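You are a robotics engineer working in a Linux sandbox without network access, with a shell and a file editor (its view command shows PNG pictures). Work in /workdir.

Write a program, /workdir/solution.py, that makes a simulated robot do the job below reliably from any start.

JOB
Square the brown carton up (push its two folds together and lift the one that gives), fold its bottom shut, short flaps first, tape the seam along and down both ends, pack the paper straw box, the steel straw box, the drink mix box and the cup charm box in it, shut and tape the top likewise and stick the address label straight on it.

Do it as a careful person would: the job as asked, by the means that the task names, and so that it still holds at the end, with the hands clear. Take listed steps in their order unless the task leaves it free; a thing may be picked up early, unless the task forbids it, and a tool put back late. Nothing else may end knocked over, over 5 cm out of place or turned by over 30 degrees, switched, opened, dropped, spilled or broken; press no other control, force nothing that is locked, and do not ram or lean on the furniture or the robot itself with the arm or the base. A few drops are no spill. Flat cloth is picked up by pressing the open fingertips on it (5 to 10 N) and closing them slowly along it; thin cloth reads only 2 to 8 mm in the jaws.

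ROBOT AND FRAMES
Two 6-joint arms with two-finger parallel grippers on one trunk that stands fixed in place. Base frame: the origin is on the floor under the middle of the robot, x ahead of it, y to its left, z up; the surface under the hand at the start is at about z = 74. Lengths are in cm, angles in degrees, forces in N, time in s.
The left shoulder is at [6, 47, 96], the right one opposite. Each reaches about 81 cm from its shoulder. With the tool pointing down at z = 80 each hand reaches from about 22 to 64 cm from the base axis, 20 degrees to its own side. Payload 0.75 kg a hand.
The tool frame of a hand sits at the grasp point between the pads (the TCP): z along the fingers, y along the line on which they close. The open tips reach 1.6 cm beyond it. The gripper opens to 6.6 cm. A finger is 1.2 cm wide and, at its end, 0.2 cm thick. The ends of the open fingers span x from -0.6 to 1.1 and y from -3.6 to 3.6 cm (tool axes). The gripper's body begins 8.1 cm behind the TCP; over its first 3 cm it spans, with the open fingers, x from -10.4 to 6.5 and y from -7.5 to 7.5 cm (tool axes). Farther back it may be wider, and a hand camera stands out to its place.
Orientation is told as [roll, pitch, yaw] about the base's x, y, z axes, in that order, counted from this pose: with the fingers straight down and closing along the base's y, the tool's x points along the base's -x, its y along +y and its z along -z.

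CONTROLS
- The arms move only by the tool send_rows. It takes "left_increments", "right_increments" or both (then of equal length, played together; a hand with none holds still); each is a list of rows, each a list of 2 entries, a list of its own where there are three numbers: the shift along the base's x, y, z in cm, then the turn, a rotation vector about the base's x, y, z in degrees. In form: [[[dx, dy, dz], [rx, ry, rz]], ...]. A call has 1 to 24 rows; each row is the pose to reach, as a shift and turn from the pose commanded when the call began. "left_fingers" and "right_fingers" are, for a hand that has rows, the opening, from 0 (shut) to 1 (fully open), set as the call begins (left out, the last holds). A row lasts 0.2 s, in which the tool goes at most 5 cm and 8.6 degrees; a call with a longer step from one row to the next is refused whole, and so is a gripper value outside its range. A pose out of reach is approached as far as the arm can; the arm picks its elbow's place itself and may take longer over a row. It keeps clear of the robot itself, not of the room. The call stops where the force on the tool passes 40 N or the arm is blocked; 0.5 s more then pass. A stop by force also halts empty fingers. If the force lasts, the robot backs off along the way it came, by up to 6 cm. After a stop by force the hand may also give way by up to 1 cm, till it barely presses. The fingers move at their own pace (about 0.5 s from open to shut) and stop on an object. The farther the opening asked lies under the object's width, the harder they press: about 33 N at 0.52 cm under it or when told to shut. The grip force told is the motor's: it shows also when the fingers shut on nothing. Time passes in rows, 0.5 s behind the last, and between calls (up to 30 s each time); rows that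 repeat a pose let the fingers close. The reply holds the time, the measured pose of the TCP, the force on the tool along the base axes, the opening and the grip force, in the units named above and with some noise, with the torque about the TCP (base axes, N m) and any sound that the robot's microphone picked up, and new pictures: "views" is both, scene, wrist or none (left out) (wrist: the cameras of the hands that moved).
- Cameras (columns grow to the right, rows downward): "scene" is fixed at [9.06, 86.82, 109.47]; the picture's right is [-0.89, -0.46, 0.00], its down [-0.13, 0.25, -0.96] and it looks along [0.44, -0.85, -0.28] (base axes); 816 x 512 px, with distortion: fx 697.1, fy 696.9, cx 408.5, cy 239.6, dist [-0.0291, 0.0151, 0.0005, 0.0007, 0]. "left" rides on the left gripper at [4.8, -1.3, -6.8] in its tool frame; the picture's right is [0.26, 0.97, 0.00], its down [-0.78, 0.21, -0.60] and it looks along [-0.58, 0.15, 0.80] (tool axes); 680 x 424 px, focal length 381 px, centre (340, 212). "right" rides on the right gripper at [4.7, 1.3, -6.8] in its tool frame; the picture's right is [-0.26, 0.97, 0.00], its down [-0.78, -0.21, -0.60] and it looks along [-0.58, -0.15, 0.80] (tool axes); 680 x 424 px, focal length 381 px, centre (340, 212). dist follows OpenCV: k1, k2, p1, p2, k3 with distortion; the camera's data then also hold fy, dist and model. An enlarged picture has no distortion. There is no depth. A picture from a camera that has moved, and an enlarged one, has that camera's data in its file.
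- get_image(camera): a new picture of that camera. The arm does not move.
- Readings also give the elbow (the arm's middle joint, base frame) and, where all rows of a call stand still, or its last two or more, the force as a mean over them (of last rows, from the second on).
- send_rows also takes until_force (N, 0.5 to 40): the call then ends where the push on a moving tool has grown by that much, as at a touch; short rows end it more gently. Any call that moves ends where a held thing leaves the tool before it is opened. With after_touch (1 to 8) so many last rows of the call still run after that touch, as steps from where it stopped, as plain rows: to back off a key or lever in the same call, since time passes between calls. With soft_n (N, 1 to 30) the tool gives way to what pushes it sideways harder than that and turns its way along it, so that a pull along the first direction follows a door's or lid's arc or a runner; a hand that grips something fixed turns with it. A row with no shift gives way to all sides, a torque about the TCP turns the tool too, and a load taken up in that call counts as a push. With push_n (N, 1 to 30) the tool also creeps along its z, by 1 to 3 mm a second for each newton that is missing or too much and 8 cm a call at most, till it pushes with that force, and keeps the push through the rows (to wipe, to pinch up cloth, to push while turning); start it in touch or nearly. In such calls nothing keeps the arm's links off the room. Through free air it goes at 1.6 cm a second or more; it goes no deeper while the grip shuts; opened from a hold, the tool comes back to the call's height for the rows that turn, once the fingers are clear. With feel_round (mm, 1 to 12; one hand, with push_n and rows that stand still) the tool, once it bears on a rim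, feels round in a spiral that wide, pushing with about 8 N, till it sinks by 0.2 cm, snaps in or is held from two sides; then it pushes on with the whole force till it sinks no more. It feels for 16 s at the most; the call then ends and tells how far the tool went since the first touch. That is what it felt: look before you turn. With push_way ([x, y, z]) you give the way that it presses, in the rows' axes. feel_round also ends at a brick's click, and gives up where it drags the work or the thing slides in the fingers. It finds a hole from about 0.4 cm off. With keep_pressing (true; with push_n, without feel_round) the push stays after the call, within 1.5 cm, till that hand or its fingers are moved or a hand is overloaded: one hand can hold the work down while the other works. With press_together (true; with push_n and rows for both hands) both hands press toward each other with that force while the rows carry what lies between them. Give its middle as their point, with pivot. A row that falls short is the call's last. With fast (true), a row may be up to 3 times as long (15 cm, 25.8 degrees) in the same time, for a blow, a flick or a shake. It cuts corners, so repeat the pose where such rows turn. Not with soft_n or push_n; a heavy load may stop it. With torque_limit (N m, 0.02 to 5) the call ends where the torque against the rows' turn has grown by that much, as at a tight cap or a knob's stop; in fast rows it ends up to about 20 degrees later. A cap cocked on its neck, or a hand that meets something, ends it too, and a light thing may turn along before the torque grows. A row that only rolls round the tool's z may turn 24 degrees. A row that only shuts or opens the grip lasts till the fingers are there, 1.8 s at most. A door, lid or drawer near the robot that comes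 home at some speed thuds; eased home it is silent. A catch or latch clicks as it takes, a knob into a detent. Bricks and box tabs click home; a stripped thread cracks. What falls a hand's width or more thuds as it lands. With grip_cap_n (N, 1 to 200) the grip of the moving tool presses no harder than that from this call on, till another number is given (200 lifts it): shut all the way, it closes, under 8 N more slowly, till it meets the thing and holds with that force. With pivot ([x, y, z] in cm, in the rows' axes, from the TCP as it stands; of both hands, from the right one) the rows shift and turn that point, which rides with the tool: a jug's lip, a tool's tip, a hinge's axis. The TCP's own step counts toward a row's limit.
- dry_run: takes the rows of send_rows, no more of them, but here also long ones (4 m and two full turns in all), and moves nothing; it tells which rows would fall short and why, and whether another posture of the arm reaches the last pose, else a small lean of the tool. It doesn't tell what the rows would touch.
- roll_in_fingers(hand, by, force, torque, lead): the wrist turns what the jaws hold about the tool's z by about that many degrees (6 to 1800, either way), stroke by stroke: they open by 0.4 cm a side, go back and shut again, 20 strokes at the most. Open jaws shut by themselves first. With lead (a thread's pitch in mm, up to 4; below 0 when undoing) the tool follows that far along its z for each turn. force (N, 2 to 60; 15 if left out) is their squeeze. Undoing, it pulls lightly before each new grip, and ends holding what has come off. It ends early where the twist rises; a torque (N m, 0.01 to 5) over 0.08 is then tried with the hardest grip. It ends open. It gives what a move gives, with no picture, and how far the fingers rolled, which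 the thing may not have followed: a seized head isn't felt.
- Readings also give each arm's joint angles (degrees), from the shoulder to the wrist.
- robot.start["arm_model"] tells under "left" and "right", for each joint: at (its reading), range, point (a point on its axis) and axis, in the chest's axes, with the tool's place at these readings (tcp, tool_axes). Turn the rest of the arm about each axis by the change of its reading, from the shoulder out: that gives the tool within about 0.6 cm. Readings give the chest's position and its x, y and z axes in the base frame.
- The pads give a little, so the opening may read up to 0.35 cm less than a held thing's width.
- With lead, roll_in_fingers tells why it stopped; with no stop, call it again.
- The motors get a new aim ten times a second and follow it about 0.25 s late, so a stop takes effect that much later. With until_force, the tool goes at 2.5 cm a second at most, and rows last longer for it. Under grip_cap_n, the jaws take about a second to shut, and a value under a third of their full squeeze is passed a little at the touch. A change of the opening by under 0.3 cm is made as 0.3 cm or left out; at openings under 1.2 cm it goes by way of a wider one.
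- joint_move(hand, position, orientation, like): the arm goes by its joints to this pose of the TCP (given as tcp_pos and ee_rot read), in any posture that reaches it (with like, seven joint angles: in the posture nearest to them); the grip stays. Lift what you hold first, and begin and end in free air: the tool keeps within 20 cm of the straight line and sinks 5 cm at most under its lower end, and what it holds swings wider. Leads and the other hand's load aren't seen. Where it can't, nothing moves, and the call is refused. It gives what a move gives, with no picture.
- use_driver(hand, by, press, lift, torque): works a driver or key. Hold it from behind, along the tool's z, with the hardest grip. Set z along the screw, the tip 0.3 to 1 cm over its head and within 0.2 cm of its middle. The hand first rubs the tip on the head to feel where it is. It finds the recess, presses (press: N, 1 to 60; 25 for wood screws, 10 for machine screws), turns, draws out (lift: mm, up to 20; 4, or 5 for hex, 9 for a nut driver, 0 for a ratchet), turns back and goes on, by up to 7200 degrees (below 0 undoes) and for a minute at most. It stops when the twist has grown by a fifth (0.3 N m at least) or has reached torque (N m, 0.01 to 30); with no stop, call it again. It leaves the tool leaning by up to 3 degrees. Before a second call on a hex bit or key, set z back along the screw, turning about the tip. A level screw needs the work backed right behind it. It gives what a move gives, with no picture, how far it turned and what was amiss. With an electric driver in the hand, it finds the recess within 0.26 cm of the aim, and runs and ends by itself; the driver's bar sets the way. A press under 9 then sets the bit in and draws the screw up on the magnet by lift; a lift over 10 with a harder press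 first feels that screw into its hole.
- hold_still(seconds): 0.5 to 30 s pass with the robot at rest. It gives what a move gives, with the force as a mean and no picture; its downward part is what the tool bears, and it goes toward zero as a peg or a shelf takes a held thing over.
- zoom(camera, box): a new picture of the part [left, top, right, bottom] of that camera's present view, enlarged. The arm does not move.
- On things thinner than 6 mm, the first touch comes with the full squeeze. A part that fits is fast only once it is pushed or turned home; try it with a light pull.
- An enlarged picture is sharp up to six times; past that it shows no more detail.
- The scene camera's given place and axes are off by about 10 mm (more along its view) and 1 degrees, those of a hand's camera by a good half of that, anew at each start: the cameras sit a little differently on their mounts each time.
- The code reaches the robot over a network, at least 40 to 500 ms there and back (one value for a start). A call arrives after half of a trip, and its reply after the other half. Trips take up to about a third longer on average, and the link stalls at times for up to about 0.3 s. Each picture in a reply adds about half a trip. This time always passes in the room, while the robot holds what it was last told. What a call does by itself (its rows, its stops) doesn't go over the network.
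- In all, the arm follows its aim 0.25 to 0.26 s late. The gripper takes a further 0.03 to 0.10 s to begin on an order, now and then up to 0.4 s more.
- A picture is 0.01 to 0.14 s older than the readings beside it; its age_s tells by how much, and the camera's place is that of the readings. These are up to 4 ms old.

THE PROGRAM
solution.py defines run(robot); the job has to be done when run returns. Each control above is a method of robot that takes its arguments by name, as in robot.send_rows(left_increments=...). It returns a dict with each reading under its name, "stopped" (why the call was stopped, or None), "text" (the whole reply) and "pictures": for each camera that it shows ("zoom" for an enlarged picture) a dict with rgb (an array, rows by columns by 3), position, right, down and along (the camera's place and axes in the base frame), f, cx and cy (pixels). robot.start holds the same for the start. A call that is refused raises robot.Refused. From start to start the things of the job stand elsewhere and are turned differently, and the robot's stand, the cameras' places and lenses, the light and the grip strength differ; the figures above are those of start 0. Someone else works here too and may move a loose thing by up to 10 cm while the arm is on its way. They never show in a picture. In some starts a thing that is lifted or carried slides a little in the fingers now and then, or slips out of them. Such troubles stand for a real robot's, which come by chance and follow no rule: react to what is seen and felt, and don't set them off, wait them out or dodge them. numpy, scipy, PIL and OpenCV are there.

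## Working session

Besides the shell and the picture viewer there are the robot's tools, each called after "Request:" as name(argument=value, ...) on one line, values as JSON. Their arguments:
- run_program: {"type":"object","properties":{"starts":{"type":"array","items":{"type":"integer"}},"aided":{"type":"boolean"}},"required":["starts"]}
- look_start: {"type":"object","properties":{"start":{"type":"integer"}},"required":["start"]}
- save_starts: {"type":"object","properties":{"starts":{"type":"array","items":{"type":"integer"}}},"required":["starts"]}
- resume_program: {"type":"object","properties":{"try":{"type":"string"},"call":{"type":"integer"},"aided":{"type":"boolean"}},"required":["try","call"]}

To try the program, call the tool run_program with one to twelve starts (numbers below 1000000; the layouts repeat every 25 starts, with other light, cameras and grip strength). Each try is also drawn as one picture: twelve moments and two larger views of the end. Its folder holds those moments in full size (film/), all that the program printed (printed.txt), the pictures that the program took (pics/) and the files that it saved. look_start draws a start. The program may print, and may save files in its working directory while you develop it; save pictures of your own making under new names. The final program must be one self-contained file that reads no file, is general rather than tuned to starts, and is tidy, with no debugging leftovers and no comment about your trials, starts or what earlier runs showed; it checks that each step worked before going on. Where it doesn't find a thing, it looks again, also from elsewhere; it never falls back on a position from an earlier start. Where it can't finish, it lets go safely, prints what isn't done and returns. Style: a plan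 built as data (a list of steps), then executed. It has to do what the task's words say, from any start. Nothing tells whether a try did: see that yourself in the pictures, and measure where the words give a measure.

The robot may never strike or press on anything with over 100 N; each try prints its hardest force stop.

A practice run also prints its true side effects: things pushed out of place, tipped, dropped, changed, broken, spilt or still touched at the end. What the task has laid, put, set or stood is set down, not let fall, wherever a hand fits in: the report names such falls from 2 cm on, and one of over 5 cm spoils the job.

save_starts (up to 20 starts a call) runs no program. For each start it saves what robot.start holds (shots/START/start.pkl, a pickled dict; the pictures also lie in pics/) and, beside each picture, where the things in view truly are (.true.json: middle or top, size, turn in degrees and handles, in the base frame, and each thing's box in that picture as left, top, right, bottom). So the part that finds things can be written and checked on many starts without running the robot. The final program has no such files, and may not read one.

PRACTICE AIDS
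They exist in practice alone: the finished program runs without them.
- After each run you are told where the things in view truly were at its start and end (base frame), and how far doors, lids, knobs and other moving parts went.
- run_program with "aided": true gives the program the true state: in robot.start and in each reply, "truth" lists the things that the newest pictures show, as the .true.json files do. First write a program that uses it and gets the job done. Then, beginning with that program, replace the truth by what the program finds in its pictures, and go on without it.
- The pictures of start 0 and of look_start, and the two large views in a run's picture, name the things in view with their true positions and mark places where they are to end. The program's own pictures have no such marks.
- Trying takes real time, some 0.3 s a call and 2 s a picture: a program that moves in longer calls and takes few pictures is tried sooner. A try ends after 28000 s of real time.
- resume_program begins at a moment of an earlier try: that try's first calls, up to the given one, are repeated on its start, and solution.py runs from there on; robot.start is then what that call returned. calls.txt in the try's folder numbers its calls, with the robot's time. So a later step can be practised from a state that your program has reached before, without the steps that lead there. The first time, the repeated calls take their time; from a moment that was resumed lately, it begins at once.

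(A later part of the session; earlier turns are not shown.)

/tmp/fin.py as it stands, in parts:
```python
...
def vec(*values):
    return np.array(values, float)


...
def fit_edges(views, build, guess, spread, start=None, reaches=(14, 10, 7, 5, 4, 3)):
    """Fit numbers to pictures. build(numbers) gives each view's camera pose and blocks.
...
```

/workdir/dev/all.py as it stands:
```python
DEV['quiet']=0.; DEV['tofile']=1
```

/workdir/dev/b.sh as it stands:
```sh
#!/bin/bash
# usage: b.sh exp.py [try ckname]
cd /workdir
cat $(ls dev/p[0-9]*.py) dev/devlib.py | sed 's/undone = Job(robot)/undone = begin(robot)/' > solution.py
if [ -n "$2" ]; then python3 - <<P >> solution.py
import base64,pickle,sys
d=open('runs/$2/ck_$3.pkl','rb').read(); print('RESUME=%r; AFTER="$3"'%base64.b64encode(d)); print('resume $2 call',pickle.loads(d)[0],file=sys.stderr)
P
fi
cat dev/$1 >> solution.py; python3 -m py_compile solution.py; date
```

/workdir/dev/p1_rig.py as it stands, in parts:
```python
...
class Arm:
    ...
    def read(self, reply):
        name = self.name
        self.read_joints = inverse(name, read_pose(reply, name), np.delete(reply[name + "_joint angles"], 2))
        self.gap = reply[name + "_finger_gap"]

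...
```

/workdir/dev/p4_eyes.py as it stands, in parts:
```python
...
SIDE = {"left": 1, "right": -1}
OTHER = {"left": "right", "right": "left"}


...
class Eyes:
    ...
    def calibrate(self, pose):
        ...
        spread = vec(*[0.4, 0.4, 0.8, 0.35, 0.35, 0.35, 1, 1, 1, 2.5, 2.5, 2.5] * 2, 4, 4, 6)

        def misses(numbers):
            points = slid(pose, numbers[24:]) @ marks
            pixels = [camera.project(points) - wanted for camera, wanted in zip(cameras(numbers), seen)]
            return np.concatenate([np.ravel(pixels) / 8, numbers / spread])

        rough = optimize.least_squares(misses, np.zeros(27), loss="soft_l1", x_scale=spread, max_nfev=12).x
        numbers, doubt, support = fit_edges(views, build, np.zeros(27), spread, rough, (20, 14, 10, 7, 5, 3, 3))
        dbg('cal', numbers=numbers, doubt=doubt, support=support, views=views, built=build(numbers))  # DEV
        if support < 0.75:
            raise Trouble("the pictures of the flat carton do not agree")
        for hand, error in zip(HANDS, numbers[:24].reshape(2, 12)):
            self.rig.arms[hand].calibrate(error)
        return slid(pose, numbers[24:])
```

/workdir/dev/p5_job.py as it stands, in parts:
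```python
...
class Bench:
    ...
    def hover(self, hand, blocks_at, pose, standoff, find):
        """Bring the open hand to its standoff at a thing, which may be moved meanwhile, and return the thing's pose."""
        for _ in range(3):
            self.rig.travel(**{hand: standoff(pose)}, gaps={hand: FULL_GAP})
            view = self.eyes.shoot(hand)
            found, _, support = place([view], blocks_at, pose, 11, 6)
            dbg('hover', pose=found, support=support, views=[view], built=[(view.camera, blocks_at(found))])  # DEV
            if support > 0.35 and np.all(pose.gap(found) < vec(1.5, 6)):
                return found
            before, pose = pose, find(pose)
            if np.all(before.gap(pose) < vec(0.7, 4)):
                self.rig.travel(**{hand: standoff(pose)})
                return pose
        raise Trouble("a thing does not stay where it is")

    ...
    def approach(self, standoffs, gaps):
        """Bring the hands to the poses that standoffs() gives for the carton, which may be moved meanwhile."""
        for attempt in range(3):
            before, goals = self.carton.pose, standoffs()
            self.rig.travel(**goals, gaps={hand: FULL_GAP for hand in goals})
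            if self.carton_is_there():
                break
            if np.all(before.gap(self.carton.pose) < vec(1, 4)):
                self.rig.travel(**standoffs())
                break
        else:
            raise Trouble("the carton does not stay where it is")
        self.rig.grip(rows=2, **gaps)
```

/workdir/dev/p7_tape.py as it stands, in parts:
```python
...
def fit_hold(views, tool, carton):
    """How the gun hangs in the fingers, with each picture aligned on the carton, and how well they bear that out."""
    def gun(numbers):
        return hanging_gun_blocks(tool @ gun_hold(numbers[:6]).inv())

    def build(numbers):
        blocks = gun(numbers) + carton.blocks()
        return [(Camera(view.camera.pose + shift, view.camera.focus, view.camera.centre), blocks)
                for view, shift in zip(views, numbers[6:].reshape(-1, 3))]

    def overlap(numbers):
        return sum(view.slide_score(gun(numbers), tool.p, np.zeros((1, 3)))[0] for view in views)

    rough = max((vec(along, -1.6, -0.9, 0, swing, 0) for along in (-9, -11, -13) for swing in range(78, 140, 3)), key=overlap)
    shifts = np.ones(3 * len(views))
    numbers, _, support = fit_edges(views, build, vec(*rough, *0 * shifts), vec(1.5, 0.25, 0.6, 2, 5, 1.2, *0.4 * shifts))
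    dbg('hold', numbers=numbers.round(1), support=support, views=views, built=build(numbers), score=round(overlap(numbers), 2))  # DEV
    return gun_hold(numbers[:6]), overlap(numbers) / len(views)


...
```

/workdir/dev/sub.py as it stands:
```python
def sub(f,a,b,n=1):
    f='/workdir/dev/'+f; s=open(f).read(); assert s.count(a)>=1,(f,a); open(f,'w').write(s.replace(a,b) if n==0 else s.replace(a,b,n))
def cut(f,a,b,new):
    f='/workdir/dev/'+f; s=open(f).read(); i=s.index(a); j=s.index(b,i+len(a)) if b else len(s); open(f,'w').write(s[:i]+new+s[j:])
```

```bash
cd /workdir; python3 - <<'E'
exec(open('/workdir/dev/sub.py').read())
sub('p4_eyes.py','''OTHER = {"left": "right", "right": "left"}
''','')
sub('p7_tape.py','numbers, _, support = fit_edges(views, build, vec(*rough','numbers, _, _ = fit_edges(views, build, vec(*rough')
sub('p7_tape.py',"numbers=numbers.round(1), support=support, views","numbers=numbers.round(1), views")
sub('p4_eyes.py','numbers, doubt, support = fit_edges','numbers, _, support = fit_edges')
sub('p4_eyes.py','numbers=numbers, doubt=doubt, ','numbers=numbers, ')
sub('p5_job.py','''        for attempt in range(3):
            before, goals''','''        for _ in range(3):
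            before, goals''')
E
grep -n OTHER dev/devlib.py; cat dev/p6_fold.py
```

```text
# ---------------------------------------------------------------- squaring and folding the carton

RIGHT_FOLD = -LENGTH / 2 - WIDTH


class Folding(Bench):
    """The steps that give the carton its shape."""

    def work_place(self, y, z, axes):
        """Where the standing carton is worked on: in reach of both arms, short of the label's feeder."""
        x = np.clip(self.label.p[0] - 15, 36.5, 39) if y < -10 else np.clip(self.label.p[0] - 13, 38.5, 39.5)
        return Pose((x, y, TABLE + z), axes)

    def align(self):
        """Slide the flat carton, caged by its bottom flaps, square to the robot and away from the feeder."""
        def cage(at, room, height, force=0):
            left = at_tip(vec(-8.3, LENGTH / 2 - BOARD + 0.7 + room, height), lean(-Y, 4))
            corner = vec(-8.3, RIGHT_FOLD + BOARD - 0.7 - room, height + 0.15)
            right = at_tip(corner, lean(X, np.interp((at @ corner)[0], [26, 32], [-3, 16]), -Y))  # between the trunk and the feeder
            down = -1.0 * Z * (height == 0)
            return dict(left=Push(at @ left, down - force * at.r[:, 1]), right=Push(at @ right, force * at.r[:, 1]))

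        rig = self.rig
        goal = level((np.clip(self.label.p[0] - 14, 39, 44), min(self.label.p[1] + 37.5, self.goods_edge - 19.5), TABLE), 0)
        for _ in range(3):
            if self.carton.opening > 18 or np.all(goal.gap(self.carton.footing()) < vec(2, 5)):
                return
            self.approach(lambda: cage(self.carton.footing(), 1.5, 13), dict(left=5.3, right=0))
            footing = self.carton.footing()
            rig.move(**cage(footing, 1.5, 2), rest=1)
            rig.settle(*HANDS)
            rig.move(**cage(footing, 1.5, 0), step=1.5)
            rig.move(**cage(footing, 0, 0, 8), step=1)
            rig.move(**cage(goal, 0, 0, 8), step=1, spin=2.5, rest=2)
            rig.move(**cage(goal, 1.2, 1), step=1.5)
            rig.move(**cage(goal, 1.5, 13))
            self.set_carton(self.carton.moved(goal @ footing.inv() @ self.carton.pose))
            self.find_carton()
        raise Trouble("the flat carton does not slide into place")

    def open_carton(self):
        """Push the two folds together and lift the right one, which gives once the fingers lie flush on the folds."""
        def left(force, tilt, room=0.0, lift=0.0):
            tips = at_tip(vec(0, LENGTH / 2 + 1.1 + room, lift), lean(-Y, tilt, -Y))
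            return Push(at @ tips, at.r @ vec(0, -force, -3 * (lift == 0)))

        def right(force, tilt, angle=0.0, room=0.0, lift=0.0):
            fold = vec(0, -LENGTH / 2, lift + 1.1 * sind(tilt)) + turn(X, -angle) @ vec(0, -WIDTH - 0.2 - room, 0)
            return Push(at @ at_tip(fold, lean(Y, tilt)), at.r @ vec(0, force, -3 * (angle == lift == 0)))

        def standoffs():
            nonlocal at
            at = self.carton.footing()
            return dict(left=left(0, 10, 2, 12), right=right(0, 24, 0, 2, 12))

        def span():
            return np.linalg.norm(rig.left.pose @ (TIP * Z) - rig.right.pose @ (TIP * Z))

        rig, at = self.rig, None
        if self.carton.opening > 18:
            return
        self.approach(standoffs, dict(left=5.3, right=5.3))
        before = at
        for force, tilt, other in [(29, 12, 30), (32, 17, 34), (32, 10, 27), (33, 20, 33)]:
            rig.move(left=left(0, tilt, 1.7, 0.7), right=right(0, other, 0, 1.7, 0.7), rest=1)
            rig.settle(*HANDS)
            rig.move(left=[left(0, tilt, 1.2), left(0, tilt, -1), left(12, tilt, -0.6)],
                     right=[right(0, other, 0, 1.2), right(0, other, 0, -1), right(12, other, 0, -0.6)], step=0.8, rest=1)
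            flat = span()
            if flat < LENGTH + WIDTH + 0.1:
                raise Trouble("a fingertip has slid over a fold")
            rig.move(right=right(14, other, 9), step=0.5)
            rig.move(left=[left(force, tilt + change) for change in (0, 3, -3, 0)], step=0.5, spin=1.2,
                     right=[right(force, other + change, angle) for change, angle in ((0, 10), (3, 11), (-3, 12), (0, 14))])
            rig.move(left=left(14, tilt), right=[right(22, other - 3, 22), right(14, 22, 38)], step=0.8, rest=1)
            print('span',force,flat,span())  # DEV
            if span() < flat - 0.9:
                break
            rig.move(left=[left(10, tilt), left(0, tilt, 1, 0.2)], right=[right(10, other, 2), right(0, other, 0, 1, 0.2)], step=1)
        else:
            raise Trouble("the carton has not opened")
        at = level((48.5, min(at.p[1], max(self.label.p[1] + 35, 6)), TABLE), 0)
        rig.move(left=left(11, 30, 0, 0.1), right=right(11, 22, 55, 0, -1), step=1.5, spin=4)
        rig.move(right=[right(11, 22, angle, 0, -1.5) for angle in (65, 74)], step=1.5, rest=8)
        rig.move(left=left(0, 22, 0.3, 5), right=right(0, 22, 38, 2), step=1.5)
        rig.move(left=left(0, 20, 3.5, 17), right=right(0, 22, 38, 2.5, 10))
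        self.set_carton(self.carton.moved(at @ before.inv() @ self.carton.pose).opened(30))
        self.find_carton()
        if self.carton.opening < 18:
            raise Trouble("the carton has not stayed open")

    def square_carton(self):
        """With the front flap pinned down, push the walls past square so that they spring back to it."""
        def pin(x, z):
            return at_tip(vec(x, -2.2, z), lean(turn(Z, -9) @ X, 49))

        def push(angle, room=0.0):
            tilt = np.interp(angle, [30, 80, 130], [24, 35, 45])
            fold = vec(-1.2, -LENGTH / 2 - room, BOARD) + turn(X, -angle) @ vec(0, -WIDTH - 0.2, 0)
            slope = min(tilt - FLANK, 90 - angle)
            return at_tip(fold + np.interp(angle, [30, 80], [3.4, 2.8]) * vec(0, sind(slope), -cosd(slope)), lean(Y, tilt))

        rig = self.rig
        if self.carton.opening > 78:
            return
        self.approach(lambda: dict(left=self.carton.footing() @ pin(-13, 16),
                                   right=self.carton.footing() @ push(self.carton.opening, 1.8) + 14 * Z), dict(left=0.8, right=4))
        at, first = self.carton.footing(), int(self.carton.opening)
        rig.move(left=at @ pin(-12.8, 2.2), right=at @ push(first, 1.8), rest=1)
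        rig.settle("left")
        rig.move(left=[at @ pin(-10.2, 1.6), Push(at @ pin(-10.2, 0.8), -14 * Z)], step=1.5, rest=1)
        rig.move(right=[Push(at @ push(angle), at.r @ vec(0, sind(angle), cosd(angle)) * angle / 18)
                        for angle in np.linspace(first, 137, 22)], step=1.5, rest=15)
        rig.move(right=[at @ push(angle) for angle in range(132, 68, -4)], step=1.2)
        rig.move(left=[at @ pin(-10.2, 1.6), at @ pin(-13, 2.5), at @ pin(-13.5, 17)], right=at @ push(70, 3) + 9 * Z, step=2.5)
        self.set_carton(self.carton.opened(85))
        self.find_carton()
        if self.carton.opening < 78:
            raise Trouble("the carton is not square")

    def stand_carton(self):
        """Take the lying carton by its upper bottom flap and stand it on its top flaps."""
        def pinch(back=0, lift=0, dip=0.25):
            flap, side = self.carton.flap("back", "bottom"), self.carton.pose.r[:, 0]
            axes = aim(-flap.r[:, 2] - 0.8 * side - dip * Z, -flap.r[:, 2] - dip * Z)
            return Pose(flap @ vec(0, 0, 6) + side - back * axes[:, 2] + lift * Z, axes)

        rig = self.rig
        if self.carton.pose.r[2, 2] < -0.9:
            return
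        self.approach(lambda: dict(left=pinch(5, 10)), dict(left=4.5))
        rig.travel(right=PARK["right"])
        rig.move(left=pinch(4.2), rest=1)
        rig.settle("left")
        rig.move(left=[pinch(), pinch(dip=0)], step=2, rest=1)
        rig.grip(left=0)
        if rig.left.gap < 0.1:
            raise Trouble("the flap is not between the fingers")
        hold = self.carton.pose.inv() @ pinch(dip=0)
        goal = self.work_place(-5, HEIGHT / 2 + FLAP, np.column_stack([Y, X, -Z]))
        rig.move(left=sweep("left", rig.left.joints, hold, self.carton.pose + 11 * Z, goal + 6 * Z), step=2, spin=7.5)
        rig.move(left=[(goal + 2 * Z) @ hold, (goal - 0.4 * Z) @ hold], step=1, rest=1)
        rig.grip(left=4)
        rig.move(left=rig.left.goal @ Pose(-7 * Z))
        self.set_carton(self.carton.moved(goal))
        self.find_carton()

    def fold_short_flaps(self, end):
        """Push both at once, so that the carton stays, and far past level, since they spring back.

        Each push begins a little toward its fold, which keeps the carton square while the flaps enter.
        """
        def push(wall, angle):
            tilt, aside = np.interp(angle, [0, 90, 130], [38, 32, 22]), np.interp(angle, [40, 100], [1.5, 0])
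            point, away = self.carton.flap(wall, end, angle) @ vec(0, -0.3, 5), self.carton.upright().r[:, 0]
            point += away * (1.3 + (self.carton.pose.p - point) @ away) - aside * self.carton.wall(wall).r[:, 0]
            return at_tip(point, lean(self.carton.wall(wall).r[:, 1], tilt, -away))

        def both(angles, lift=0):
            return {hand: [push(wall, angle) + lift * Z for angle in angles] for hand, wall in zip(HANDS, walls)}

        rig, flaps = self.rig, [(wall, end) for wall in SHORT]
        walls = self.carton.sides()[:2]
        if min(self.carton.flaps[flap] for flap in flaps) > 68:
            return
        first = min(self.carton.flaps[flap] for flap in flaps) - 25
        self.approach(lambda: both([min(first, 0)], 10), dict(left=0, right=0))
        rig.move(**both([first]), rest=1)
        rig.settle(*HANDS)
        last = 150 if end == "bottom" else 145  # the goods lie under the top flaps
        rig.move(**both(np.linspace(first, last, 18)), step=1.5, rest=15)
        rig.move(**both(range(last, 54, -10)), step=2)
        rig.move(**both([50], 8))
        self.set_carton(self.carton.bent(dict.fromkeys(flaps, 78)))
        self.find_carton(flaps)
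        if min(self.carton.flaps[flap] for flap in flaps) < 65:
            raise Trouble("a short flap has sprung back")

    def fold_long_flaps(self, end):
        """One hand holds the short flaps under while the other turns a long flap over them; then the second one."""
        def pinch(hand, angle, back=0):
            flap, side = self.carton.flap(walls[hand], end, angle), SIDE[hand] * self.carton.upright().r[:, 1]
            axes = aim(-side - 0.25 * flap.r[:, 2], -flap.r[:, 2])
            return Pose(flap @ vec(0, 0, 4.6) + 9.8 * side - back * axes[:, 2], axes)

        def wedge(depth):
            top = self.carton.upright()
            return at_tip(top @ vec(2.6 * order - 0.3, 0, HEIGHT / 2 - BOARD / 2 - depth), aim(-Z, -top.r[:, 0]))

        def take(hand):
            rig.move(**{hand: pinch(hand, first[hand], 4)}, rest=1)
            rig.settle(hand)
            rig.move(**{hand: pinch(hand, first[hand])}, step=2, rest=1)
            rig.grip(**{hand: 0})
            return rig.arms[hand].gap > 0.1

        def roll(hand, low, high):
            return [pinch(hand, angle) for angle in np.linspace(low, high, 10)]

        rig, order = self.rig, 1 if end == "bottom" else -1  # at the top, the right hand would meet the feeder on the far side
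        walls = dict(zip(HANDS, self.carton.sides()[2:][::order]))
        first = {hand: self.carton.flaps[wall, end] for hand, wall in walls.items()}
        if min(first.values()) > 14:
            return
        self.approach(lambda: dict(left=[pinch("left", first["left"], 9) + 5 * Z] + roll("left", first["left"], 80),
                                   right=wedge(-10) - 5 * Y), dict(left=3.5))
        if not take("left"):
            raise Trouble("a long flap is not between the fingers")
        rig.move(right=wedge(-6), rest=1)
        rig.settle("right")
        rig.move(right=wedge(1.5), step=1.5, rest=1)
        rig.move(left=roll("left", first["left"], 50), rest=1)
        rig.move(right=[wedge(-5), wedge(-10) - 5 * Y], step=2)
        rig.move(left=roll("left", 50, 75))
        rig.travel(right=[pinch("right", first["right"], 8) + 4 * Z] + roll("right", first["right"], 80), gaps=dict(right=3.5))
        holding = HANDS if take("right") else ["left"]
        if "right" in holding:
            rig.move(right=roll("right", first["right"], 75), rest=12)
        rig.move(**{hand: roll(hand, 70, 45) for hand in holding})
        rig.grip(left=3, right=3)
        rig.move(**{hand: arm.goal @ Pose(-6 * Z) for hand, arm in rig.arms.items()}, step=2)
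        flaps = [(wall, end) for wall in LONG]
        self.set_carton(self.carton.bent({**dict.fromkeys(flaps, 42), **{(wall, end): 85 for wall in SHORT}}))
        self.find_carton(flaps)
        if min(self.carton.flaps[flap] for flap in flaps) < 14:
            raise Trouble("a long flap is not over the short ones")

    def over_ends(self):
        """Standoffs from which both cameras see the standing carton."""
        return {hand: self.carton.upright() @ at_tip(vec(0, 13 * side, 17), lean(-side * Y, 8)) for hand, side in SIDE.items()}

    def crease_long_flaps(self, end):
        """Press both long flaps flat, if they still gape wider than one open hand can hold."""
        def press(angles, lift=0, force=0):
            at = self.carton.upright()
            return {hand: [Push(at_tip(self.carton.flap(wall, end, angle) @ vec(0, -0.4, 4.6) + 3 * SIDE[hand] * at.r[:, 1] + lift * Z,
                                       at.r @ lean(-SIDE[hand] * Y, 42)), -force * Z) for angle in angles]
                    for hand, wall in zip(HANDS, self.carton.sides()[2:])}

        rig, flaps = self.rig, [(wall, end) for wall in LONG]
        for attempt in range(3):
            first = min(self.carton.flaps[flap] for flap in flaps)
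            if first > (38, 33, 33)[attempt]:
                return
            if attempt == 2:
                raise Trouble("the long flaps spring back too far")
            self.approach(self.over_ends, dict(left=0, right=0))
            rig.move(**press([first - 20], 5))
            rig.move(**press(np.linspace(first - 20, 90, 8)), step=1.5)
            rig.move(**press([92], force=12), rest=15)
            rig.move(**press(range(90, 19, -10)), step=2)
            rig.move(**press([20], 6))
            self.set_carton(self.carton.bent(dict.fromkeys(flaps, 42)))
            self.find_carton(flaps)
```

```bash
cd /workdir; python3 dev/final.py /tmp/fin.py; dev/b.sh all.py
```

```text
undefined: {}
unused top: {'run': 1927}
unused attrs: {}
unused local standoffs {'at'}
1936 lines; longest 145 ; >130: 19
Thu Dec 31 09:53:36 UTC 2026
```

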